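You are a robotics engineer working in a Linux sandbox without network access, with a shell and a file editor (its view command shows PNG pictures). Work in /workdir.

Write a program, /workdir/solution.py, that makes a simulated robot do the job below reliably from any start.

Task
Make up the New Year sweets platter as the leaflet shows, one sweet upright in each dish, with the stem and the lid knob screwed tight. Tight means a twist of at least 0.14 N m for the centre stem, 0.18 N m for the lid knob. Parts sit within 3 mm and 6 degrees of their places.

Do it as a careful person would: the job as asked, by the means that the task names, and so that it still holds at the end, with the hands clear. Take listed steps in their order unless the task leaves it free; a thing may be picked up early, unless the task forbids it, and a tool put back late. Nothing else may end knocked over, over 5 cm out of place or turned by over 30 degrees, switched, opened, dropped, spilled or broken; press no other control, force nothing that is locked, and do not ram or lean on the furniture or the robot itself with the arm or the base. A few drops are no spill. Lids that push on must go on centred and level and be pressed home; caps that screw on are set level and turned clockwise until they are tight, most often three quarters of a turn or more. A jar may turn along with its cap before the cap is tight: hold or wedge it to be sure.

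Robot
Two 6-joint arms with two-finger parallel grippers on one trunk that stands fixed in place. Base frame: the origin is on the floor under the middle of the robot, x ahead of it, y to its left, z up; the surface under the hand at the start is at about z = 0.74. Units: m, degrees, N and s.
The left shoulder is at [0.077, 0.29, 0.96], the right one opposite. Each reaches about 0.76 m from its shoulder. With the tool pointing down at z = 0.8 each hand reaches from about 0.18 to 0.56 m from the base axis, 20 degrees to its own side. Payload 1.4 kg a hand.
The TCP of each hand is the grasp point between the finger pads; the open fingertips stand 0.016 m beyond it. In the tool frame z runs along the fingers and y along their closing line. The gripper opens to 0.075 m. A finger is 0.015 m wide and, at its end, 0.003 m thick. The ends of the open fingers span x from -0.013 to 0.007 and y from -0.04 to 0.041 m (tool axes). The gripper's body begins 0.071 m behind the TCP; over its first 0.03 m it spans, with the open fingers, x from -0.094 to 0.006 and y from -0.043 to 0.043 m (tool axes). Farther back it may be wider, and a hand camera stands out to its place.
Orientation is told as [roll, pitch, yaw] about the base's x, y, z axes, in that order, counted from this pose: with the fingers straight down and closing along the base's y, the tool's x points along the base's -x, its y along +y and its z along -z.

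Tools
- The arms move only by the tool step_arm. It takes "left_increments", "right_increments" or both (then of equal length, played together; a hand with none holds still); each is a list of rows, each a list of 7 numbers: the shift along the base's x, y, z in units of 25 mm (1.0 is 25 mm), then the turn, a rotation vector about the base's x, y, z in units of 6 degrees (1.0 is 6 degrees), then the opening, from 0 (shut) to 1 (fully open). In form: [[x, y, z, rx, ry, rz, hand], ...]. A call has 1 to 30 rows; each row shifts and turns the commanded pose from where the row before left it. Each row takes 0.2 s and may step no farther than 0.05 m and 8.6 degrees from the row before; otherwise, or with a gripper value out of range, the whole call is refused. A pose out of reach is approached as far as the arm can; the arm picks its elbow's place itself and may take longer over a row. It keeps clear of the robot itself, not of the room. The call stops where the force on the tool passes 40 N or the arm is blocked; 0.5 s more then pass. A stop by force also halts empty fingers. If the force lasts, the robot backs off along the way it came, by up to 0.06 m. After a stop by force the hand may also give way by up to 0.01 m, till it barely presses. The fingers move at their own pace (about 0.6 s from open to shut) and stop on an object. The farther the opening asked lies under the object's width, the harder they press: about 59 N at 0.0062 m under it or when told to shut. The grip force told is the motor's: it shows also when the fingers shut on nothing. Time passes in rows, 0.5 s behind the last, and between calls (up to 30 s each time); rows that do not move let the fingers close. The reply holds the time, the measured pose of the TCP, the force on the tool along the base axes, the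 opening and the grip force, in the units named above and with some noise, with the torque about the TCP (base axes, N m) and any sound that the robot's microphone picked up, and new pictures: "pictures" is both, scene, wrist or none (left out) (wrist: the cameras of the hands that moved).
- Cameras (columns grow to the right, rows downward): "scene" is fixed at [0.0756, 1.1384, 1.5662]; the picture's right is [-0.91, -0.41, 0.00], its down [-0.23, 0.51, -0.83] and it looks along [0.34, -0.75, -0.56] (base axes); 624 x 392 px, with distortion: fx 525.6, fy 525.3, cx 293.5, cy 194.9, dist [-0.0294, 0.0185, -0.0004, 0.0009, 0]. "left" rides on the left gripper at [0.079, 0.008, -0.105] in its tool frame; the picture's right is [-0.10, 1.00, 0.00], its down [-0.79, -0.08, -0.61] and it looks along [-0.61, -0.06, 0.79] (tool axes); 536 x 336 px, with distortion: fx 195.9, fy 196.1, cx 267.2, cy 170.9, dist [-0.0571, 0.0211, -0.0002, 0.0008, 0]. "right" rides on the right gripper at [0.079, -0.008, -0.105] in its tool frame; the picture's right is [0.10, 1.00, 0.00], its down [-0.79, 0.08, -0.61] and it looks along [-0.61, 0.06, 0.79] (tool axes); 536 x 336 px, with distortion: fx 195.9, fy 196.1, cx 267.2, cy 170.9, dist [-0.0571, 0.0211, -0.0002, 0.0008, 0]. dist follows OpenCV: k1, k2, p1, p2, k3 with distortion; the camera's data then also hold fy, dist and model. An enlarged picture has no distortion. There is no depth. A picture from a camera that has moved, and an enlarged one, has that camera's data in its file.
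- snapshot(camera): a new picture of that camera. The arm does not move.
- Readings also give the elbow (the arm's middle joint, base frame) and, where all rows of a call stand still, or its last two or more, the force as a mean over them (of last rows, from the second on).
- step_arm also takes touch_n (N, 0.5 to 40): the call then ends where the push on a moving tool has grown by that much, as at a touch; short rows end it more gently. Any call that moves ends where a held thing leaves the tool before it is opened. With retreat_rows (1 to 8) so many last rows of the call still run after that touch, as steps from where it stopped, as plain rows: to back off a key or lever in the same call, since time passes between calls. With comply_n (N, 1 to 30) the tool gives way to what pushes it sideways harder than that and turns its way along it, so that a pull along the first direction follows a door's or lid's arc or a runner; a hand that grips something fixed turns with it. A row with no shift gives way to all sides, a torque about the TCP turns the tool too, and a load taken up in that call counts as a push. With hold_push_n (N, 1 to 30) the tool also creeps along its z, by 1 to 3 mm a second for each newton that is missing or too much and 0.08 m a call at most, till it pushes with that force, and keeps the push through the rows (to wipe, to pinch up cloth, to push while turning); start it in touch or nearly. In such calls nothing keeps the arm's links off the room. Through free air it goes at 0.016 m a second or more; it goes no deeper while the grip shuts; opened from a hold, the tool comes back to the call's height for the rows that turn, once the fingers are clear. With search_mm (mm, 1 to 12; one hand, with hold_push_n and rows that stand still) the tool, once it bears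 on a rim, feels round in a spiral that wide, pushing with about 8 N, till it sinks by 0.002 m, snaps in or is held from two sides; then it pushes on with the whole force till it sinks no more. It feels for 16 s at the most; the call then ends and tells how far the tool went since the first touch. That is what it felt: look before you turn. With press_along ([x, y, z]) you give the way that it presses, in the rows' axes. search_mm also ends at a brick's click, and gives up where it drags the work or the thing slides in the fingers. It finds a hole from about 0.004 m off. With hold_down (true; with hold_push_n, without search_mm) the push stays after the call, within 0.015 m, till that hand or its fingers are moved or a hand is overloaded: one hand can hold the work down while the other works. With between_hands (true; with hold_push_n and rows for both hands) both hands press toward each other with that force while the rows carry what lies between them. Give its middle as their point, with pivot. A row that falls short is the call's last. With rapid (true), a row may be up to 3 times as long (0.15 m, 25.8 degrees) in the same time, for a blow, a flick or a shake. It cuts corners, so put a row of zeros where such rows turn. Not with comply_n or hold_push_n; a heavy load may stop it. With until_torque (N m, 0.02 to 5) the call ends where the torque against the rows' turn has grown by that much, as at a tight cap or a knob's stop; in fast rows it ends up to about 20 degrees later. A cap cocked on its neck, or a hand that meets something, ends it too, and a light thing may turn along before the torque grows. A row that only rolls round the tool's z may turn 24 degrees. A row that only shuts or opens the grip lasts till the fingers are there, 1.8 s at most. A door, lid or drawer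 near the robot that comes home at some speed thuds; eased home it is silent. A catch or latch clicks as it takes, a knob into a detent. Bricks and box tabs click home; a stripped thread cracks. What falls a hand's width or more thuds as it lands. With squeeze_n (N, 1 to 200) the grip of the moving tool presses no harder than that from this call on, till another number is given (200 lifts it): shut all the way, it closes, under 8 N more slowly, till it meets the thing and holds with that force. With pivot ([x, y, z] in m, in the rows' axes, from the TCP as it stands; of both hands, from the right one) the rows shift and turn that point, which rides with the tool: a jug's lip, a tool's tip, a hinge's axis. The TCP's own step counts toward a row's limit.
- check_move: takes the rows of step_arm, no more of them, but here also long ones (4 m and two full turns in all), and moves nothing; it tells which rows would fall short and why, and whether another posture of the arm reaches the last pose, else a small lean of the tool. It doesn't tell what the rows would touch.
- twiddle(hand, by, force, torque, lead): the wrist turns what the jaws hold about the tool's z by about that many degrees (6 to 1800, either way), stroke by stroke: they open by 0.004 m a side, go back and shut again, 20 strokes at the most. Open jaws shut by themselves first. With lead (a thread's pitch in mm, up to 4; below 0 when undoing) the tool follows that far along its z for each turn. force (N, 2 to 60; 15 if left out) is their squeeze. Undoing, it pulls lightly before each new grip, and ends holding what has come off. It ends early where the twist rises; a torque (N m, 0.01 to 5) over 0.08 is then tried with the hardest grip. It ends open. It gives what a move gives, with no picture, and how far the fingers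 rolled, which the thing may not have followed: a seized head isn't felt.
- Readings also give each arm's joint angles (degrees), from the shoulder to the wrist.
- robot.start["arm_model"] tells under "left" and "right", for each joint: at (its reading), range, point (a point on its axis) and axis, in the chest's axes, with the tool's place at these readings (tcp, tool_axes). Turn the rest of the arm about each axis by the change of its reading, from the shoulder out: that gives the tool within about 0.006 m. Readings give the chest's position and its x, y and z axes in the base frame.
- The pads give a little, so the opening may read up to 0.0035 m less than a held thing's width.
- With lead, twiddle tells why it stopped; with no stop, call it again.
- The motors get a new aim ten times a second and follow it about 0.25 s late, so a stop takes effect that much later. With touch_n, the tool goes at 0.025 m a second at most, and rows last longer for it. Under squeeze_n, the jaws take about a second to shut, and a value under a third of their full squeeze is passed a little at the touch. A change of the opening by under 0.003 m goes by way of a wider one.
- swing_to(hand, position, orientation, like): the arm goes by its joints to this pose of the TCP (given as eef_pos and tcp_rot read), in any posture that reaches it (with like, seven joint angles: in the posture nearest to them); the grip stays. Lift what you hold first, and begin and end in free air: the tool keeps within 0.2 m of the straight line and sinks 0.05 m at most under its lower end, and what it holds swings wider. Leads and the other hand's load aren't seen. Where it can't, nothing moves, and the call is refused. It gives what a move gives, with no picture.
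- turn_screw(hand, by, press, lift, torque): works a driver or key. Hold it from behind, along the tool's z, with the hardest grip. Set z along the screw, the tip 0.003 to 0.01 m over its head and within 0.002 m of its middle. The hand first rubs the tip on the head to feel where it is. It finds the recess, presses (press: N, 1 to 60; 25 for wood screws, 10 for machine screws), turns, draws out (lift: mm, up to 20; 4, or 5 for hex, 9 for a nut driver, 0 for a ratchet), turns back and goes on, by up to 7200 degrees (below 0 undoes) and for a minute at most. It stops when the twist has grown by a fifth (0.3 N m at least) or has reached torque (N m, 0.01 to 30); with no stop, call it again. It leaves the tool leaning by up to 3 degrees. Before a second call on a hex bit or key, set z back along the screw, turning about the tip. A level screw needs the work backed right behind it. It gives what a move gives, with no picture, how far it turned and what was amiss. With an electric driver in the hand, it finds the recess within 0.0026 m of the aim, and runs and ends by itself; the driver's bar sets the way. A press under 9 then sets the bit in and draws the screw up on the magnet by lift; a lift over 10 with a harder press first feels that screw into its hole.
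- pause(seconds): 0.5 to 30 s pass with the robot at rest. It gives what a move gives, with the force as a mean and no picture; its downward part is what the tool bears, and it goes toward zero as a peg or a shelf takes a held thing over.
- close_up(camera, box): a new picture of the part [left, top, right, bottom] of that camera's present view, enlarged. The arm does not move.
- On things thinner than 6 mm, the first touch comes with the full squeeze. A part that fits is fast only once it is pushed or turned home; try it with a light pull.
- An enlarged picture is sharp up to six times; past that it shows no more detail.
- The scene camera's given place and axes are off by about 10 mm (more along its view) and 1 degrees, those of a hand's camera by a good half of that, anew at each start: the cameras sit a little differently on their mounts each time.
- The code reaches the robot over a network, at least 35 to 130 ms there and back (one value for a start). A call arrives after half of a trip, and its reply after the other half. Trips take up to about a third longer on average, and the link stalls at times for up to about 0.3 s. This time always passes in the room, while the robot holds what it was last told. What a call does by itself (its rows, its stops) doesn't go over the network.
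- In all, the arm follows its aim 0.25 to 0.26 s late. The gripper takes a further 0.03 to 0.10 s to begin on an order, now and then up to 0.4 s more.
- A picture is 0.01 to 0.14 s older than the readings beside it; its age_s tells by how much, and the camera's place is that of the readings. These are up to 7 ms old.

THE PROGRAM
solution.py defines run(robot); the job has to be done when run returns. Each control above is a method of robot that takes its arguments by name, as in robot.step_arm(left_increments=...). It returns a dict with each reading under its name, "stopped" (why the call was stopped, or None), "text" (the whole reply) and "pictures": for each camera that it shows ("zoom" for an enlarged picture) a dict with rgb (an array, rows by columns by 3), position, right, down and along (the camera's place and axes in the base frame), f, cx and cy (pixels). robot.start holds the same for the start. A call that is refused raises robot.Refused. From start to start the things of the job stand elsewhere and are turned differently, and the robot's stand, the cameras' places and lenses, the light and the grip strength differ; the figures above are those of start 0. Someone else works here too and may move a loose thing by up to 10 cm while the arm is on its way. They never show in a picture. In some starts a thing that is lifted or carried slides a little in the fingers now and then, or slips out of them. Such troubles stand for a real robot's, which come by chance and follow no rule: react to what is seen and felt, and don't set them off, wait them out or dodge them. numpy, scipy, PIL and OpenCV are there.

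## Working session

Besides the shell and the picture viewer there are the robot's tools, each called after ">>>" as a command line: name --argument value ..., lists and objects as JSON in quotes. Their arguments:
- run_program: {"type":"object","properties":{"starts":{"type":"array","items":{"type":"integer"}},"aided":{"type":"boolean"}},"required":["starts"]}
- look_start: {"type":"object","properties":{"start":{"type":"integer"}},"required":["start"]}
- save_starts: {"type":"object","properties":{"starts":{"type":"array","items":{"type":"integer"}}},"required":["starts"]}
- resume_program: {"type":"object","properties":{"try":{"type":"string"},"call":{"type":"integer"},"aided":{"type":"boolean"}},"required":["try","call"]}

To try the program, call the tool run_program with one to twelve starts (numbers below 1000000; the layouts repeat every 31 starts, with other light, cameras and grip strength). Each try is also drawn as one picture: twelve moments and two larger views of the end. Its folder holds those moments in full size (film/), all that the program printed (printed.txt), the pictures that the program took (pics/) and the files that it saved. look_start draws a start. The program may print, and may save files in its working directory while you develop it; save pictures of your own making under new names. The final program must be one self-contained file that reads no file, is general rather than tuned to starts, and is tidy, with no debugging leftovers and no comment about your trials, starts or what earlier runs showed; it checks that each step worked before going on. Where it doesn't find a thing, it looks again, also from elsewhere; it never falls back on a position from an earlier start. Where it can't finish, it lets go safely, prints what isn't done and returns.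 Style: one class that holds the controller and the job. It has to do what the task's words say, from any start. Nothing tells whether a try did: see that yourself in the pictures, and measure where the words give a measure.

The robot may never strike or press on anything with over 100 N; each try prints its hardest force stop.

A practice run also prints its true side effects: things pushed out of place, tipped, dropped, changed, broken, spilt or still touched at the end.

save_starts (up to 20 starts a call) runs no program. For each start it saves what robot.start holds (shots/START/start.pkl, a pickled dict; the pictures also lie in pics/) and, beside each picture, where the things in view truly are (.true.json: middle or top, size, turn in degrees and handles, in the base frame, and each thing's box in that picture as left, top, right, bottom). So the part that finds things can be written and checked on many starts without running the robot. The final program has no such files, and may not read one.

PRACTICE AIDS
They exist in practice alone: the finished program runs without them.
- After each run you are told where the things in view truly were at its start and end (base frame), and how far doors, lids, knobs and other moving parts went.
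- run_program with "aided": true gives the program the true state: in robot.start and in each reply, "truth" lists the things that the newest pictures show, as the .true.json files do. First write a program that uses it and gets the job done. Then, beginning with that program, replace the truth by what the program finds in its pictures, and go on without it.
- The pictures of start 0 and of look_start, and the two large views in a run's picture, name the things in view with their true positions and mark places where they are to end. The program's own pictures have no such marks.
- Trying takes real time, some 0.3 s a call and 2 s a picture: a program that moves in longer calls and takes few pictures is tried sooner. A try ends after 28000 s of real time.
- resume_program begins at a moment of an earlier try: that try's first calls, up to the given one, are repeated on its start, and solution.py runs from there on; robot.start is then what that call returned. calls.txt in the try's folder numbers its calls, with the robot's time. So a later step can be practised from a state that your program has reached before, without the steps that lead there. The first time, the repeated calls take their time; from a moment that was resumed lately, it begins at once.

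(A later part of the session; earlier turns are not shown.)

```bash
cd /workdir; sed -n 440,860p src/e_job.py
```

```text
        for arm, lookout in product(arms, LOOKOUTS):
            yield arm, self.posture(arm, *lookout)

    def find(self, thing):
        """Looks for a thing, if it is lost, from one place after another."""
        for arm, T in self.lookouts(thing.T) if thing.lost else ():
            arm.opening = arm.opening if arm.thing else 0.075
            self.travel(arm, T)
            view = self.look(arm)
            self.refresh(view)
            if self.recognise(view, thing):
                return
        if thing.lost:
            raise LookupError(f"a {KINDS[thing.kind].name} is not to be found")

    def recognise(self, view, thing):
        if thing is self.platter:
            fits = [f for f in [self.platter_in(view, thing.T, 0.12)] if f]
        else:
            peers = [t for t in self.resting() if (t.kind in SMALL) == (thing.kind in SMALL) and t is not self.platter]
            fits = [f for f in candidates(view, thing.kind, self.room) if f.match > 0.72
                    and all(apart(f.T, t.T) > 0.03 for t in peers)]
        if fits:
            T = max(fits, key=lambda f: f.match).T
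            aloft = thing is not self.platter and apart(T, self.platter.T) < PLATTER_RADIUS
            thing.T, thing.lost = raised(standing(T[:2, 3], heading(T)), aloft * (FLOOR + 0.002)), False
        return not thing.lost

    def lose(self, thing, why):
        thing.lost = True
        raise RuntimeError(f"the {KINDS[thing.kind].name} {why}")

    # ------------------------------------------------------------ planning

    def strain(self, arm, T, hand, ground, rise=HOVER):
        """How awkward it is to come down to this tool pose; inf if it is out of reach or the hand won't fit."""
        room, elbow = np.inf, np.inf
        for P in (T, raised(T, rise)):
            q = rough_readings(arm.side, P, arm.errors)
            room, elbow = min(room, joint_room(q)), min(elbow, q[2])
            if room < 5 * DEG:
                return np.inf
        if clearance(ground, apply(T, hand)) < 0.001:
            return np.inf
        return max(0, 55 - elbow / DEG) / 25 + max(0, 15 - room / DEG) / 10

    def stances(self, kind, T, ground, leaving, among=None):
        """For each arm and grasp that can take a thing at T (or leave it there): the strain, and T turned to suit."""
        folds, found = 1 if kind == "platter" else KINDS[kind].folds, {}
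        turned = [T @ pose(R=rz(2 * np.pi * k / folds)) for k in range(folds)]
        rise = 0.085 if kind == "lid" and leaving else HOVER
        for side, number in product(self.arms, range(len(GRASPS[kind]))) if among is None else among:
            grasp = GRASPS[kind][number]
            if apart(T, pose(arm_base(side))) < 0.85:
                strains = [self.strain(self.arms[side], P @ grasp.tool, grasp.hands[leaving], ground, rise)
                           + 0.1 * abs(wrapped(heading(P @ grasp.tool @ pose(R=DOWN)) - bearing(side, P))) for P in turned]
                if min(strains) < np.inf:
                    found[side, number] = min(strains) + grasp.drawback / 2, turned[np.argmin(strains)]
        return found

    def joined(self, thing, takes, leaves, seat=None):
        """The easiest move that takes a thing in one of these ways and leaves it in one of those, if there is any."""
        moves = [SimpleNamespace(strain=takes[key][0] + leaves[key][0] + thing.tried.count(key), key=key,
                                 arm=self.arms[key[0]], grasp=GRASPS[thing.kind][key[1]], thing=thing, seat=seat,
                                 source=takes[key][1], goal=leaves[key][1])
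                 for key in takes if key in leaves]
        return min(moves, key=lambda move: move.strain, default=None)

    def free_spots(self, thing, near, ground):
        """Well-spread places for a thing where the table is known to be and to be bare, the nearest first."""
        radius, spots = KINDS[thing.kind].radius, []
        bare = cv2.distanceTransform(np.uint8(ground < TABLE + 0.001), cv2.DIST_L2, 5) * CELL
        grid = np.mgrid[0.24:0.62:0.015, -0.5:0.55:0.015].reshape(2, -1).T
        for xy in grid[np.argsort(np.linalg.norm(grid - near, axis=1))]:
            if (bare[tuple(cells(xy))] > radius + 0.015 and cv2.pointPolygonTest(self.table, tuple(xy), True) > 0.6 * radius
                    and all(np.linalg.norm(xy - other) > 0.05 for other in spots)):
                spots.append(xy)
        return spots[:14]

    def next_move(self, things):
        """The next move of one of these things: onto a seat or, where no grasp does that, to a spot on the way.
        The hand stays steep at the seat if it can, since its camera judges distances badly at a slant."""
        kind = things[0].kind
        astray = [t for t in things if apart(t.T, self.platter.T) < PLATTER_RADIUS + KINDS[kind].radius / 2][:1]
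        things, ground = astray or things, self.ground(0.002, *astray)
        takes = [self.stances(kind, t.T, self.ground(0.003, t), False) for t in things]
        free = [seat for seat in self.seats if seat.kind == kind and not seat.thing]
        ways = [self.stances(kind, self.platter.T @ seat.T, ground, True) for seat in free]
        for tilt in (25 * DEG, 90 * DEG):
            leaves = [{key: way[key] for key in way if GRASPS[kind][key[1]].tilt < tilt} for way in ways]
            direct = [[m for m in (self.joined(t, take, leave, seat) for t, take in zip(things, takes)) if m]
                      for seat, leave in zip(free, leaves)]
            moves = min(filter(None, direct), key=len, default=None) or self.first_legs(things, takes, leaves)
            if moves:
                return min(moves, key=lambda move: move.strain)

    def first_legs(self, things, takes, leaves):
        """Moves to spots on the table from which a second move goes on to a seat, with the strain of both."""
        kind, moves = things[0].kind, []
        turns = {1: range(0, 360, 20), 2: range(0, 180, 30)}.get(KINDS[kind].folds, [0])
        for thing, take in zip(things, takes):
            ground = self.ground(0.005, thing)
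            spots = self.free_spots(thing, self.platter.T[:2, 3] - [0.08, 0], ground) if take and any(leaves) else []
            for spot in (standing(xy, yaw * DEG) for xy, yaw in product(spots, turns)):
                there = self.joined(thing, take, self.stances(kind, spot, ground, True, take))
                onward = [self.joined(thing, self.stances(kind, spot, ground, False, leave), leave)
                          for leave in (leaves if there else ())]
                if any(onward):
                    there.strain += min(move.strain for move in onward if move)
                    moves.append(there)
        return moves

    # ------------------------------------------------------------ handling

    def approach(self, arm, thing, stance):
        """Comes over a tool pose, given in the thing's frame, and looks at the thing from there."""
        before = thing.T
        self.travel(arm, self.tool(arm, self.over(arm, before @ stance, PAD, HOVER)))
        self.look_after(self.look(arm), thing)
        if np.abs(step_between(before, thing.T) / np.repeat([0.012, 12 * DEG], 3)).max() > 1:
            raise RuntimeError(f"the {KINDS[thing.kind].name} has been moved")

    def pick(self, move):
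        arm, thing, grasp = move.arm, move.thing, move.grasp
        arm.opening, arm.move, thing.T = grasp.openings[0], move, move.source
        self.approach(arm, thing, grasp.tool)
        stance = thing.T @ grasp.tool
        self.align(arm, stance, PAD, HOVER, 0.001)
        self.descend(arm, stance)
        self.grip(arm, 0, grasp.squeeze)
        if not -0.0028 < arm.width - grasp.width < 0.0035:
            raise RuntimeError(f"the fingers missed the {KINDS[thing.kind].name}")
        off = apply(inverse(stance), self.tool(arm)[:3, 3]) * [1, 0, 1]
        arm.thing, arm.held = thing, inverse(stance @ pose(off)) @ thing.T

    def look_after(self, view, thing):
        """Updates a thing's pose from a picture that ought to show it."""
        seen = self.refresh(view)
        if thing.T[2, 3] != TABLE:
            lean = 0.04 if thing.kind in SMALL else 0.1
            fitted = self.measure(view, thing, thing.T, [0.004, 0.004, 0.001 if thing.kind in SMALL else 0.004,
                                                         lean, lean, yaw_spread(thing.kind)], 0.012)
            if fitted:
                thing.T, seen = fitted.T, {thing.number}
        if thing.number not in seen:
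            self.lose(thing, "is not where it was")

    def check_hold(self, arm):
        """Measures how the thing sits in the fingers, which leave it free only in their own plane."""
        thing, dish = arm.thing, arm.thing.kind in DISHES
        if not -0.0028 < arm.width - arm.move.grasp.width < 0.0035:
            raise RuntimeError(f"the {KINDS[thing.kind].name} has slipped in the fingers")
        view = self.look(arm, apply(self.tool(arm) @ arm.held, 1.15 * body_points(thing.kind)))
        T, leeway = view.tool @ arm.held, 0.003 if thing.kind in SMALL else 0.005
        fitted = self.measure(view, thing, T, [leeway] * 3 + [10 * leeway] * 2 + [yaw_spread(thing.kind) / 3], 0.008)
        if fitted:
            axes = turning_about(view.tool[:3, 3], T[:3, 3]) @ np.kron(np.eye(2), view.tool[:3, :3])
            prior = axes @ np.diag(np.square([0.002, 0.001 if dish else 0.0004, 0.002, 0.03, 0.04, 0.03])) @ axes.T
            miss, doubt = step_between(T, fitted.T), doubt_of(view, thing.kind, fitted, 0.02 * dish)
            prior *= max(1, miss @ np.linalg.solve(prior + doubt, miss) / 8)
            arm.held = inverse(view.tool) @ moved(T, prior @ np.linalg.solve(prior + doubt, miss))

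    def put(self, arm, goal, seat=None):
        """Takes the held thing over its goal, looks at both, and lowers it."""
        thing, place = arm.thing, inverse(self.platter.T) @ goal
        entry, rest = (seat.entry, seat.rest) if seat else (0, 0)
        height, socket = max(entry + 0.018, 0.034), KINDS[thing.kind].socket * UP
        self.travel(arm, self.tool(arm, self.over(arm, goal @ inverse(arm.held), apply(arm.held, socket), height)))
        for attempt in range(len(ASIDES) if thing.kind in TWISTS else 5):
            if seat:
                self.look_after(self.look(arm), self.platter)
                goal = self.platter.T @ place
            self.check_hold(arm)
            if not entry:
                self.align(arm, goal @ inverse(arm.held), apply(arm.held, socket), height, 0.0008)
            if not entry or self.enter(arm, goal, seat, height, attempt):
                self.plunge(arm, apply(arm.held, socket), apply(raised(goal, rest - 0.003), socket))
                self.release(arm, goal)
                return
            self.plunge(arm, apply(arm.held, socket), apply(raised(goal, height), socket))
        raise RuntimeError(f"the {KINDS[thing.kind].name} doesn't go in")

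    def enter(self, arm, goal, seat, height, attempt):
        """Lands the held thing on the mouth of its seat and rubs it along a line. Tells whether it dropped in.
        A dish is rubbed along its bay, the rest away from the shoulder; each attempt takes another line."""
        kind = KINDS[seat.kind]
        along = rz(heading(goal) if seat.kind in DISHES else bearing(arm.side, goal))
        marks = [along @ [mark * min(1.8, 1 + 0.2 * attempt), ASIDES[attempt] * kind.leeway, 0] for mark in seat.marks]
        point, mouth = apply(arm.held, kind.socket * UP), apply(goal, (kind.socket + seat.entry) * UP)
        self.align(arm, pose(marks[0]) @ goal @ inverse(arm.held), point, height, 0.45 * kind.leeway)
        landed = self.plunge(arm, point, mouth + marks[0] - 0.004 * UP)
        sunk = max(landed[2], mouth[2] - 0.001) - 0.004
        return any(self.rub(arm, point, mouth + mark, sunk) for mark in marks[1:])

    def release(self, arm, T):
        """Leaves the held thing, which is at about T, and lifts the hand off it."""
        thing = arm.thing
        self.grip(arm, arm.move.grasp.openings[1])
        thing.T, arm.thing = T, None
        self.lift(arm, HOVER)

    def carry(self, move):
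        arm, thing, seat = move.arm, move.thing, move.seat
        place = inverse(self.platter.T) @ move.goal
        thing.tried.append(move.key)
        self.pick(move)
        self.lift(arm, 0.025)
        self.put(arm, self.platter.T @ place if seat else move.goal, seat)
        if seat:
            self.check_seat(arm, thing, seat, place)

    def check_seat(self, arm, thing, seat, place):
        """Looks whether a thing sits in its place; one that has failed to before is judged less finely."""
        thing.T = raised(self.platter.T @ place, seat.rest)
        self.look_after(self.look(arm), thing)
        miss = step_between(raised(self.platter.T @ place, seat.rest), thing.T)
        within = 0.005 if seat.rest else 0.0023 + 0.0006 * thing.misfits
        if np.linalg.norm(miss[:2]) > within or miss[2] > 0.004 or np.linalg.norm(miss[3:]) > 4 * DEG:
            thing.misfits += 1
            raise RuntimeError(f"the {KINDS[thing.kind].name} doesn't sit in its place")
        found = inverse(self.platter.T) @ moved(self.platter.T @ place, miss * [1, 1, 0, 0, 0, 1])
        seat.thing, thing.seated, thing.done = thing, place if seat.rest else found, True

    def hook(self, thing):
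        """Draws a dish that lies out of reach nearer, with the shut fingers inside it."""
        ground, hand, ways = self.ground(0.002), hand_points(0), []
        for arm, tilt, roll, back, aside in product(self.arms.values(), range(20, 56, 5), (0, 70, -70, 90, -90, 105, -105),
                                                    (0, 0.008, 0.016), (0, 0.012, -0.012)):
            yaw = bearing(arm.side, thing.T)
            tip = pose(thing.T[:3, 3] + rz(yaw) @ [-back, aside, 0.013], tool_axes(yaw, tilt * DEG) @ rz(roll * DEG))
            strain = self.strain(arm, tip @ pose([0, 0, -0.016]), hand[hand[:, 2] < -0.035], ground)
            ways.append((strain + tilt / 30 + 30 * (back + abs(aside)), arm, tip @ pose([0, 0, -0.016])))
        strain, arm, stance = min(ways, key=lambda way: way[0])
        if strain == np.inf:
            raise LookupError(f"a {KINDS[thing.kind].name} is out of reach")
        others, here = np.vstack([apply(t.T, body_points(t.kind)) for t in self.resting(thing)]), thing.T[:2, 3]
        pulls = {turn: -0.085 * rz(bearing(arm.side, thing.T) + turn * DEG)[:, 0] for turn in range(-50, 51, 10)}
        pull = pulls[max(pulls, key=lambda turn: min(0.06, distance_to_track(others, here, here + 0.7 * pulls[turn][:2]).min())
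                         - abs(turn) / 5000)]
        arm.opening, stance = 0, inverse(thing.T) @ stance
        self.approach(arm, thing, stance)
        self.glide(arm, thing.T @ stance, 0.007)
        self.glide(arm, pose(pull) @ thing.T @ stance, 0.007)
        self.glide(arm, pose(HOVER * UP - 0.2 * pull) @ self.tool(arm), 0.008)
        thing.T, thing.lost = pose(0.7 * pull) @ thing.T, True

    def draw_platter(self):
        """One step toward having the platter where both hands work well on it. Tells whether it is there."""
        platter, start, ways = self.platter, self.platter.T[:2, 3], []
        bodies = [(t, apply(t.T, body_points(t.kind))) for t in self.resting(platter)]
        for xy in np.mgrid[0.38:0.62:0.01, -0.1:0.2:0.01].reshape(2, -1).T:
            if cv2.pointPolygonTest(self.table, tuple(xy), True) > 0.085:
                blocking = [t for t, points in bodies if distance_to_track(points, start, xy).min()
                            < min(PLATTER_RADIUS + 0.012, distance_to_track(points, start, start).min() - 0.002)]
                if all(t.kind in SMALL for t in blocking):
                    ways.append((np.linalg.norm((xy - PLATTER_HANDY) * [1, 0.6]) + 0.008 * len(blocking), xy, blocking))
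        cost, xy, blocking = min(ways, key=lambda way: way[0], default=(np.inf, start, []))
        if np.linalg.norm((start - PLATTER_HANDY) * [1, 0.6]) < cost + 0.025:
            return True
        if blocking:
            track = [SimpleNamespace(kind="lid", T=standing(at)) for at in np.linspace(start, xy, 4)]
            self.set_aside(blocking[0], height_map(track, 0.012))
        else:
            self.drag(standing(xy, heading(platter.T)))
        return False

    def set_aside(self, thing, barred):
        ground = np.maximum(self.ground(0.005, thing), barred)
        take = self.stances(thing.kind, thing.T, self.ground(0.003, thing), False)
        moves = [self.joined(thing, take, self.stances(thing.kind, standing(xy), ground, True, take))
                 for xy in self.free_spots(thing, thing.T[:2, 3], ground)]
        if not any(moves):
            raise LookupError(f"there is no room for a {KINDS[thing.kind].name}")
        self.carry(min(filter(None, moves), key=lambda move: move.strain + 4 * apart(move.source, move.goal)))

    def drag(self, goal):
        """Slides the platter by the part of its rim that goes ahead."""
        platter, ground, ahead = self.platter, self.ground(0.002), unit(goal[:3, 3] - self.platter.T[:3, 3])
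        takes = self.stances("platter", platter.T, ground, False)
        leaves = self.stances("platter", goal, self.ground(0.002, platter), True, takes)
        leaves = {key: (strain - 30 * (goal[:3, :3] @ GRASPS["platter"][key[1]].tool[:3, 3]) @ ahead, T)
                  for key, (strain, T) in leaves.items()}
        move = self.joined(platter, takes, leaves)
        if not move:
            raise LookupError("the platter's rim is out of reach")
        self.pick(move)
        self.glide(move.arm, goal @ inverse(move.arm.held), 0.006)
        self.release(move.arm, goal)
        platter.lost = not self.recognise(self.look(move.arm), platter)

    # ------------------------------------------------------------ screwing

    def screw_down(self, thing):
        """Turns the stem or the knob clockwise, stroke by stroke, until it is tight."""
        grasp, ground = SCREW_GRASPS[thing.kind], self.ground(0.002, thing)

        def stance(angle):
            return pose(apply(self.platter.T, thing.seated[:3, 3]), rz(bearing(arm.side, self.platter.T) + angle)) @ grasp.tool

        strains = {}
        for arm in self.arms.values():
            strains[arm.side] = max(self.strain(arm, stance(a), grasp.hands[0], ground) for a in (-STROKE, 0, STROKE))
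        arm = self.arms[min(strains, key=strains.get)]
        if strains[arm.side] == np.inf:
            raise LookupError(f"the {KINDS[thing.kind].name} is out of reach")
        arm.opening = grasp.openings[0]
        self.travel(arm, self.tool(arm, self.over(arm, stance(0), PAD, HOVER)))
        self.look_after(self.look(arm), self.platter)
        self.align(arm, stance(0), PAD, HOVER, 0.001)
        self.descend(arm, stance(0))
        back, on = np.linspace(-STROKE, STROKE, 11)[1:], np.linspace(STROKE, -STROKE, 17)[1:]
        for _ in range(24):
            now = heading(self.tool(arm) @ inverse(stance(0)))
            self.follow(arm, self.wrist_path(arm, [stance(a) for a in back[back > min(now, 0.9 * STROKE)]]))
            if abs(self.tool(arm)[2, 3] - stance(0)[2, 3]) > 0.0025:
                self.descend(arm, stance(STROKE))
            self.trim(arm, TCP, stance(STROKE)[:3, 3], 0.0013, 3, [4])
            self.trim(arm, TCP, stance(STROKE)[:3, 3], 0.0013, 4, [3])
            self.clasp(arm, thing, grasp.squeeze)
            aims = self.leading(arm, self.wrist_path(arm, [stance(a) for a in on]))
            stiff = self.send(arm, aims + pushing(arm.side, arm.q, -3 * UP), True, until_torque=0.13)
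            if stiff and self.tighten(arm, thing, stance):
                break
            self.grip(arm, grasp.openings[1])
        else:
            raise RuntimeError(f"the {KINDS[thing.kind].name} doesn't get tight")
        self.grip(arm, grasp.openings[0])
        self.lift(arm, HOVER)
        self.look_after(self.look(arm), thing)
        thing.tight = True

    def clasp(self, arm, thing, squeeze):
        self.grip(arm, 0, squeeze)
        if not -0.003 < arm.width - SCREW_GRASPS[thing.kind].width < 0.002:
            raise RuntimeError(f"the fingers missed the {KINDS[thing.kind].name}")

    def tighten(self, arm, thing, stance):
        """Turns on in steps with a hard grip, pressing so that the platter stays. Tells whether it got tight."""
        self.clasp(arm, thing, 50)
        now, turn = heading(self.tool(arm) @ inverse(stance(0))), 0
        path = self.wrist_path(arm, [stance(now - a * DEG) for a in np.arange(0, 36, 0.5)])
        path += pushing(arm.side, arm.q, -8 * UP)
        while turn < len(path):
            self.send(arm, [path[turn]] * 2)
            if turn and arm.twist > TWISTS[thing.kind]:
                return True
            turn += int(np.clip(16 * (TWISTS[thing.kind] - arm.twist), 0, 5)) + 1
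        return False

    # ------------------------------------------------------------ the whole

    def advance(self, kind):
        """One step toward having all things of this kind in their places. Tells whether they are."""
        things = [t for t in self.things if t.kind == kind]
        waiting = [t for t in things if not t.done]
        if waiting:
            move = self.next_move(waiting)
            if move:
                self.carry(move)
            elif kind in DISHES:
                self.hook(min(waiting, key=lambda t: t.T[0, 3]))
            else:
                raise LookupError(f"no grasp takes the {KINDS[kind].name} to its place")
        elif kind in TWISTS and not things[0].tight:
            self.screw_down(things[0])
        else:
            return True

    def recover(self):
        """Gets the hands empty and clear after a mishap. What they still hold goes back where it came from."""
        for arm in self.arms.values():
            thing = arm.thing
            if thing and thing is not self.platter and arm.width > 0.5 * arm.move.grasp.width:
                self.put(arm, arm.move.source)
            elif not arm.parked:
                self.grip(arm, min(0.075, max(arm.opening, arm.width + 0.012)))
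                if thing:
                    thing.T, thing.lost, arm.thing = standing((self.tool(arm) @ arm.held)[:2, 3]), True, None
                self.lift(arm, np.clip(TABLE + 0.14 - self.tool(arm)[2, 3], 0, HOVER))

    def persist(self, step, *arguments):
        """Repeats a step until it tells that it is through, mending mishaps on the way."""
        mishaps, shaken = 0, False
        for _ in range(40):
            try:
                if shaken:
                    self.recover()
                shaken = False
                for thing in self.things if self.table is not None else ():
                    self.find(thing)
                if step(*arguments):
                    return
            except RuntimeError as mishap:
                print(f"Trying again: {mishap}.")
                mishaps, shaken = mishaps + 1, True
                if mishaps > 10:
                    break
        raise LookupError("too many tries failed")

    def work(self):
        try:
            self.persist(self.survey)
            self.persist(self.draw_platter)
            for kind in ORDER:
                self.persist(self.advance, kind)
        except (LookupError, self.robot.Refused) as reason:
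            print(f"Giving up: {reason}.")
        try:
            self.recover()
            for arm in self.arms.values():
                self.park(arm)
        except (RuntimeError, self.robot.Refused) as reason:
            print(f"The hands are not parked: {reason}.")
        undone = [KINDS[t.kind].name for t in self.things[1:] if not t.done or (t.kind in TWISTS and not t.tight)]
        print("Not done: " + ", ".join(undone) + "." if undone else "The platter is made up.")


def run(robot):
    Job(robot).work()
```

```bash
cd /workdir; cat src/a_geometry.py src/d_plan.py
```

```text
"""Makes up the New Year sweets platter, guided by the two hand cameras."""
from itertools import product
from types import SimpleNamespace

import cv2
import numpy as np

# ---------------------------------------------------------------- geometry

DEG = np.pi / 180
UP = np.array([0.0, 0.0, 1.0])
TABLE = 0.74


def rotation(vector):
    return cv2.Rodrigues(np.array(vector, float))[0]


def turn_of(R):
    return cv2.Rodrigues(np.array(R, float))[0].ravel()


def rx(angle):
    return rotation([angle, 0, 0])


def ry(angle):
    return rotation([0, angle, 0])


def rz(angle):
    return rotation([0, 0, angle])


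def pose(position=(0, 0, 0), R=np.eye(3)):
    T = np.eye(4)
    T[:3, :3], T[:3, 3] = R, position
    return T


def inverse(T):
    return pose(-T[:3, :3].T @ T[:3, 3], T[:3, :3].T)


def apply(T, points):
    return np.asarray(points) @ T[:3, :3].T + T[:3, 3]


def moved(T, step):
    """T shifted by step[:3] and turned about its own origin by step[3:], in the outer axes."""
    return pose(T[:3, 3] + step[:3], rotation(step[3:]) @ T[:3, :3])


def step_between(A, B):
    return np.r_[B[:3, 3] - A[:3, 3], turn_of(B[:3, :3] @ A[:3, :3].T)]


def raised(T, height):
    return pose(T[:3, 3] + height * UP, T[:3, :3])


def standing(xy, yaw=0.0):
    return pose([*xy, TABLE], rz(yaw))


def heading(T):
    return np.arctan2(T[1, 0] - T[0, 1], T[0, 0] + T[1, 1])


def lean_of(T):
    return np.arccos(np.clip(T[2, 2], -1, 1))


def apart(A, B):
    """The level distance between two poses."""
    return np.linalg.norm(A[:2, 3] - B[:2, 3])


def wrapped(angle, period=2 * np.pi):
    return (angle + period / 2) % period - period / 2


def unit(v):
    return v / np.linalg.norm(v, axis=-1, keepdims=True)


def skew(v):
    return np.array([[0, -v[2], v[1]], [v[2], 0, -v[0]], [-v[1], v[0], 0]])


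def turning_about(centre, point):
    """Turns a body's shift and turn as told at centre into those as told at point."""
    return np.block([[np.eye(3), skew(centre - point)], [np.zeros((3, 3)), np.eye(3)]])


# ---------------------------------------------------------------- the arms

SIDES = {"left": 1.0, "right": -1.0}
DOWN = np.diag([-1.0, 1.0, -1.0])
WRIST_TO_TCP = np.array([0.044, 0.0, 0.1663])
UPPER_ARM, FOREARM, WRIST_DROP = 0.264, np.array([0.245, 0.0, 0.06]), 0.074
JOINT_LOW = np.array([-148, -88, 24, -88, 2, -118]) * DEG
JOINT_HIGH = np.array([173, 118, 175, 88, 178, 118]) * DEG
LINK_MASSES = np.array([1.4, 1.0, 0.45, 0.4, 0.7])
STIFFNESS = np.array([80, 80, 80, 10, 10, 10])
SAG = np.array([0, 0.25, 0.1, 0.07, 0, 0]) * DEG
SHOULDER, PLUNGERS = np.eye(6)[1], [1, 3]


def arm_base(side):
    return np.array([0.06, 0.3 * SIDES[side], 0.96])


def bearing(side, T):
    x, y = T[:2, 3] - arm_base(side)[:2]
    return np.arctan2(y, x)


def chain(side, q):
    """The tool's pose, and a point on and the direction of each joint's axis."""
    s, base = SIDES[side], arm_base(side)
    swing = rz(-s * q[0])
    shoulder = base + 0.02 * swing[:, 0]
    elbow = shoulder + UPPER_ARM * (swing @ ry(q[1]))[:, 2]
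    wrist = elbow + swing @ ry(q[1] + q[2] - np.pi / 2) @ FOREARM
    pitched = swing @ ry(q[1] + q[2] + q[3] - np.pi)
    hand = wrist - WRIST_DROP * pitched[:, 2]
    leant = pitched @ rx(s * (q[4] - np.pi / 2))
    R = leant @ rz(s * q[5]) @ DOWN
    points = np.array([base, shoulder, elbow, wrist, hand, hand])
    axes = np.array([-s * UP, swing[:, 1], swing[:, 1], swing[:, 1], s * pitched[:, 0], s * leant[:, 2]])
    return pose(hand + R @ WRIST_TO_TCP, R), points, axes


def forward(side, q):
    return chain(side, q)[0]


def jacobian(side, q, point):
    """How a body that rides on the tool shifts at this point, and turns, with each joint."""
    _, points, axes = chain(side, q)
    return np.vstack([np.cross(axes, point - points).T, axes.T])


def joints_at(side, T, straightest=0.0):
    """The joint angles for a tool pose; where it is too far, the elbow goes as straight as allowed."""
    s, R = SIDES[side], T[:3, :3]
    hand = T[:3, 3] - R @ WRIST_TO_TCP - arm_base(side)
    swing = np.arctan2(hand[1], hand[0])
    M = rz(-swing) @ R @ DOWN
    pitch = np.arctan2(M[0, 2], M[2, 2])
    out = np.hypot(hand[0], hand[1]) - 0.02 + WRIST_DROP * np.sin(pitch)
    up = hand[2] + WRIST_DROP * np.cos(pitch)
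    a, b, crook = UPPER_ARM, np.linalg.norm(FOREARM), np.arctan2(FOREARM[2], FOREARM[0])
    bend = max(straightest - crook, np.arccos(np.clip((out * out + up * up - a * a - b * b) / (2 * a * b), -1, 1)))
    shoulder = np.arctan2(out, up) - np.arctan2(b * np.sin(bend), a + b * np.cos(bend))
    elbow = bend + crook
    return np.array([-s * swing, shoulder, elbow, pitch + np.pi - shoulder - elbow,
                     np.pi / 2 - s * np.arcsin(np.clip(M[1, 2], -1, 1)), s * np.arctan2(M[1, 0], M[1, 1])])


def joint_room(q):
    return min((q - JOINT_LOW).min(), (JOINT_HIGH - q).min())


def gravity_torques(side, q):
    T, points, axes = chain(side, q)
    centres = np.vstack([(points[1:5] + points[2:]) / 2, points[5] + 0.06 * T[:3, 2]])
    weights = np.triu(np.ones((6, 5)), -1) * LINK_MASSES * 9.81
    levers = weights @ centres - weights.sum(1)[:, None] * points
    return (axes * np.cross(levers, -UP)).sum(1)


def read_pose(reply, side):
    roll, pitch, yaw = np.array(reply[side + "_tcp_rot"]) * DEG
    return pose(reply[side + "_eef_pos"], rz(yaw) @ ry(pitch) @ rx(roll) @ DOWN)


def on_grid(T):
    """The robot rounds each commanded position to a tenth of a millimetre."""
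    return pose(T[:3, 3].round(4), T[:3, :3])


def angles_of(T):
    """Roll, pitch and yaw in degrees, as the robot tells a tool's orientation."""
    M = T[:3, :3] @ DOWN
    return np.array([np.arctan2(M[2, 1], M[2, 2]), -np.arcsin(M[2, 0]), np.arctan2(M[1, 0], M[0, 0])]) / DEG


def read_joints(reply, side):
    """The joint readings, with their rounding evened out by the tool's pose."""
    q = np.delete(reply[side + "_joint angles"], 2) * DEG
    T = forward(side, q)
    weight = 1 / np.repeat([1.5e-4, 7e-4], 3)
    A = np.vstack([jacobian(side, q, T[:3, 3]) * weight[:, None], np.eye(6) / 6e-4])
    b = np.r_[step_between(T, read_pose(reply, side)) * weight, np.zeros(6)]
    return q + np.linalg.lstsq(A, b, rcond=None)[0]


def tool_axes(yaw, tilt=0.0):
    """Fingers down and closing level, leant by tilt so that they point out along yaw."""
    return rz(yaw) @ ry(-tilt) @ DOWN


def sweep(side, A, B):
    """Tool poses from A to B that swing round the shoulder and keep a held thing level."""
    base, ends = arm_base(side)[:2], []
    for T in (A, B):
        x, y = T[:2, 3] - base
        swing, twist = np.arctan2(y, x), heading(T[:3, :3] @ DOWN)
        lean = turn_of(rz(-twist) @ T[:3, :3] @ DOWN)
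        ends.append(np.r_[swing, np.hypot(x, y), T[2, 3], swing + wrapped(twist - swing), lean])
    count = int(np.linalg.norm((ends[1] - ends[0]) / [0.07, 0.035, 0.035, 0.13, 0.13, 0.13, 0.13])) + 2
    return [pose([*(base + out * rz(swing)[:2, 0]), z], rz(twist) @ rotation(lean) @ DOWN)
            for swing, out, z, twist, *lean in np.linspace(*ends, count)]


# The readings come from the motors. The tool lies off them by the gears' give and play, which are
# the robot's own, and by errors that are measured anew each time: the joints' zeros (0:6), the
# camera's seat (6:12) and the arm's seat (12:17).
GIVE = np.array([0, 0.048, 0, 0.62, 1.68, 0]) * DEG
PLAY = np.array([0.18, 0.089, 0.034, 0.058, 0.086, 0.1]) * DEG
ERROR_MEANS = np.r_[np.zeros(16), -1.0 * DEG]
ERROR_SPREADS = np.r_[[3 * DEG] * 6, [0.008] * 3, [0.6 * DEG] * 3, [0.012] * 3, 0.3 * DEG, 0.45 * DEG]
ERROR_DRIFTS = np.r_[[0.04 * DEG] * 6, np.zeros(11)]


def arm_seat(side, errors):
    base = pose(arm_base(side))
    return moved(base, np.r_[errors[12:17], 0]) @ inverse(base)


def true_tool(side, bent, errors):
    """The tool's true pose for joint readings that give and play have been added to."""
    return arm_seat(side, errors) @ forward(side, bent + errors[:6])


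def sensitivity(side, bent, errors, mount, point):
    """How a thing that the camera sees at this point seems to shift and turn with each error."""
    tool = true_tool(side, bent, errors)
    eye = apply(tool, mount[:3, 3] + errors[6:9])
    return np.hstack([jacobian(side, bent + errors[:6], apply(inverse(arm_seat(side, errors)), point)),
                      turning_about(eye, point) @ np.kron(np.eye(2), tool[:3, :3]),
                      turning_about(arm_base(side), point)[:, :5]])


def rough_readings(side, T, errors):
    return joints_at(side, inverse(arm_seat(side, errors)) @ T, JOINT_LOW[2] + errors[2] + 2 * DEG) - errors[:6]


def readings_for(side, T, errors):
    """The joint readings at which the tool truly has this pose, or comes near it."""
    q = rough_readings(side, T, errors)
    return np.clip(q - GIVE * gravity_torques(side, q), JOINT_LOW + 1.5 * DEG, JOINT_HIGH - 1.5 * DEG)


def friction_lag(side, q):
    """How far a joint's aim must lead it to make it move."""
    return ([0.4, 0.31, 0.9, 0.62, 0.75, 0.7] + np.abs(gravity_torques(side, q)) * [0, 0.11, 0, 0.59, 0, 0]) * DEG


def pushing(side, q, force):
    """How far the joints' aims must lie beyond them for the tool to push with this force."""
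    return force @ jacobian(side, q, forward(side, q)[:3, 3])[:3] / STIFFNESS


# ---------------------------------------------------------------- room, grasps and seats

CELL, MAP_CORNER, MAP_SIZE = 0.002, np.array([0.0, -0.9]), np.array([500, 900])


def cells(points):
    return np.int32(np.clip(np.round((points[..., :2] - MAP_CORNER) / CELL), 0, MAP_SIZE - 1))


def height_map(things, margin):
    """The height of what stands on each cell of the table, with everything widened by margin."""
    lines = []
    for thing in things:
        if lean_of(thing.T) < 20 * DEG:
            lines += [(apply(thing.T, line), width) for line, width in RELIEFS[thing.kind]]
        else:
            points = apply(thing.T, body_points(thing.kind))
            hull = points[cv2.convexHull(cells(points), returnPoints=False)[:, 0]]
            lines.append((np.c_[hull[:, :2], np.full(len(hull), points[:, 2].max())], 0))
    ground = np.full(MAP_SIZE, TABLE, np.float32)
    for line, width in sorted(lines, key=lambda item: item[0][:, 2].max()):
        corners, top = [cells(line)[:, ::-1].copy()], float(line[:, 2].max())
        if not width:
            cv2.fillPoly(ground, corners, top)
        cv2.polylines(ground, corners, True, top, max(1, round((width + 2 * margin) / CELL)))
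    return ground


def leaflet_room(leaflet):
    """Heights that keep the hands off the leaflet, which leans back from its foot."""
    x, y = np.indices(MAP_SIZE) * CELL + (MAP_CORNER - leaflet[:2, 3])[:, None, None]
    return np.float32(TABLE + np.clip((x + 0.004) * 1.6, 0, 0.3) * (np.abs(y) < LEAFLET_FOOT[0, 1] + 0.002))


def clearance(ground, points):
    return (points[..., 2] - ground[tuple(np.moveaxis(cells(points), -1, 0))]).min()


def distance_to_track(points, a, b):
    along = np.clip((points[..., :2] - a) @ (b - a) / max((b - a) @ (b - a), 1e-9), 0, 1)
    return np.linalg.norm(points[..., :2] - a - along[..., None] * (b - a), axis=-1)


def pinches(places, tip_height, width, gaps, squeeze, tilts=(-10, 0, 10, 20, 30, 38, 45, 50)):
    """Grasps in a thing's frame at places (x, y, heading, drawback). The fingers close level, across the
    heading, end tip_height over the thing's foot, and stand open by gaps to take it and to let it go."""
    hands = [hand_points(width + gap) for gap in gaps]
    return [SimpleNamespace(
        tool=pose([x, y, tip_height + 0.008 * (np.cos(tilt) + max(np.sin(tilt), -np.sin(tilt) / 2))],
                  tool_axes(yaw, tilt)) @ pose([0.003, 0, -0.008]),
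        width=width, openings=width + np.array(gaps), hands=hands, squeeze=squeeze, tilt=tilt,
        drawback=drawback + abs(tilt - 12 * DEG))
        for (x, y, yaw, drawback), tilt in product(places, np.array(tilts) * DEG)]


def grasps():
    arc = [(*(rz(a) @ [DISH_ARC - DISH_WALL / 2, 0, 0] - [DISH_MIDDLE, 0, 0])[:2], a + turn, 2 * abs(a))
           for a in np.array([0, -13, 13]) * DEG for turn in (np.pi / 2, -np.pi / 2)]
    sides = [(*(rz(s * 30 * DEG) @ [0.072, -s * (DISH_GAP + DISH_WALL / 2), 0] - [DISH_MIDDLE, 0, 0])[:2],
              s * 30 * DEG + turn, 0.3) for s in (1, -1) for turn in (0, np.pi)]
    rim = [(*rz(a * DEG)[:2, 0] * 0.1149, a * DEG + turn, 0)
           for a in (*range(-10, 350, 60), *range(10, 360, 60)) for turn in (np.pi / 2, -np.pi / 2)]
    dish, middle, tight = pinches(arc + sides, 0.0125, 0.0036, (0.024, 0.01), 40), [(0, 0, 0, 0)], [(0, 0, 0, 1.5)]
    return dict(platter=pinches(rim, 0.008, 0.0098, (0.022, 0.016), 30, (0, 10, 20, 30)), cream=dish, green=dish,
                jelly=pinches(middle, 0.021, 0.043, (0.024, 0.01), 10) + pinches(tight, 0.023, 0.043, (0.012, 0.01), 10),
                ingot=pinches(middle, 0.011, 0.032, (0.024, 0.009), 10) + pinches(tight, 0.011, 0.032, (0.012, 0.009), 10)
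                + pinches([(0, 0, np.pi / 2, 0.8)], 0.012, 0.047, (0.022, 0.007), 10),
                stem=pinches(middle, 0.015, 0.0235, (0.026, 0.018), 45) + pinches(tight, 0.022, 0.0235, (0.014, 0.012), 45),
                knob=pinches(middle, 0.0035, 0.027, (0.024, 0.016), 45),
                lid=pinches(middle, LID_TOP + 0.0025, 0.0285, (0.024, 0.016), 40))


GRASPS = grasps()
SCREW_GRASPS = dict(stem=pinches([(0, 0, 0, 0)], 0.017, 0.0235, (0.026, 0.016), 12, [15])[0],
                    knob=pinches([(0, 0, 0, 0)], 0.0045, 0.027, (0.024, 0.014), 12, [15])[0])


def seats():
    """The leaflet's places in the platter's frame. A thing is guided from entry above its seat and comes to
    rest at rest above it. It lands at the first of the marks and is rubbed to the others until it drops in."""
    def seat(kind, T, entry=0.0, rest=0.0, marks=(0.0,)):
        return SimpleNamespace(kind=kind, T=T, entry=entry, rest=rest, marks=np.array(marks), thing=None)

    found = [seat("stem", pose(HUB_TOP * UP), STUD_LENGTH, THREAD_LENGTH, (-0.0025, 0.004)),
             seat("lid", pose(RIM_TOP * UP), BOSS_TOP - LID_TOP + STUD_LENGTH, 0, (-0.0015, 0.004)),
             seat("knob", pose((RIM_TOP + BOSS_TOP) * UP), STUD_LENGTH, THREAD_LENGTH, (-0.0025, 0.004))]
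    for k in range(6):
        bay = pose(FLOOR * UP, rz(k * 60 * DEG)) @ pose([DISH_MIDDLE + 0.001, 0, 0])
        found += [seat(DISHES[k % 2], bay, RIB_TOP - FLOOR, 0, (0.0005, 0.0035, -0.0025)),
                  seat(SWEETS[k % 2], bay @ pose([0.001, 0, 0.002], rz(np.pi / 2)))]
    return found
```

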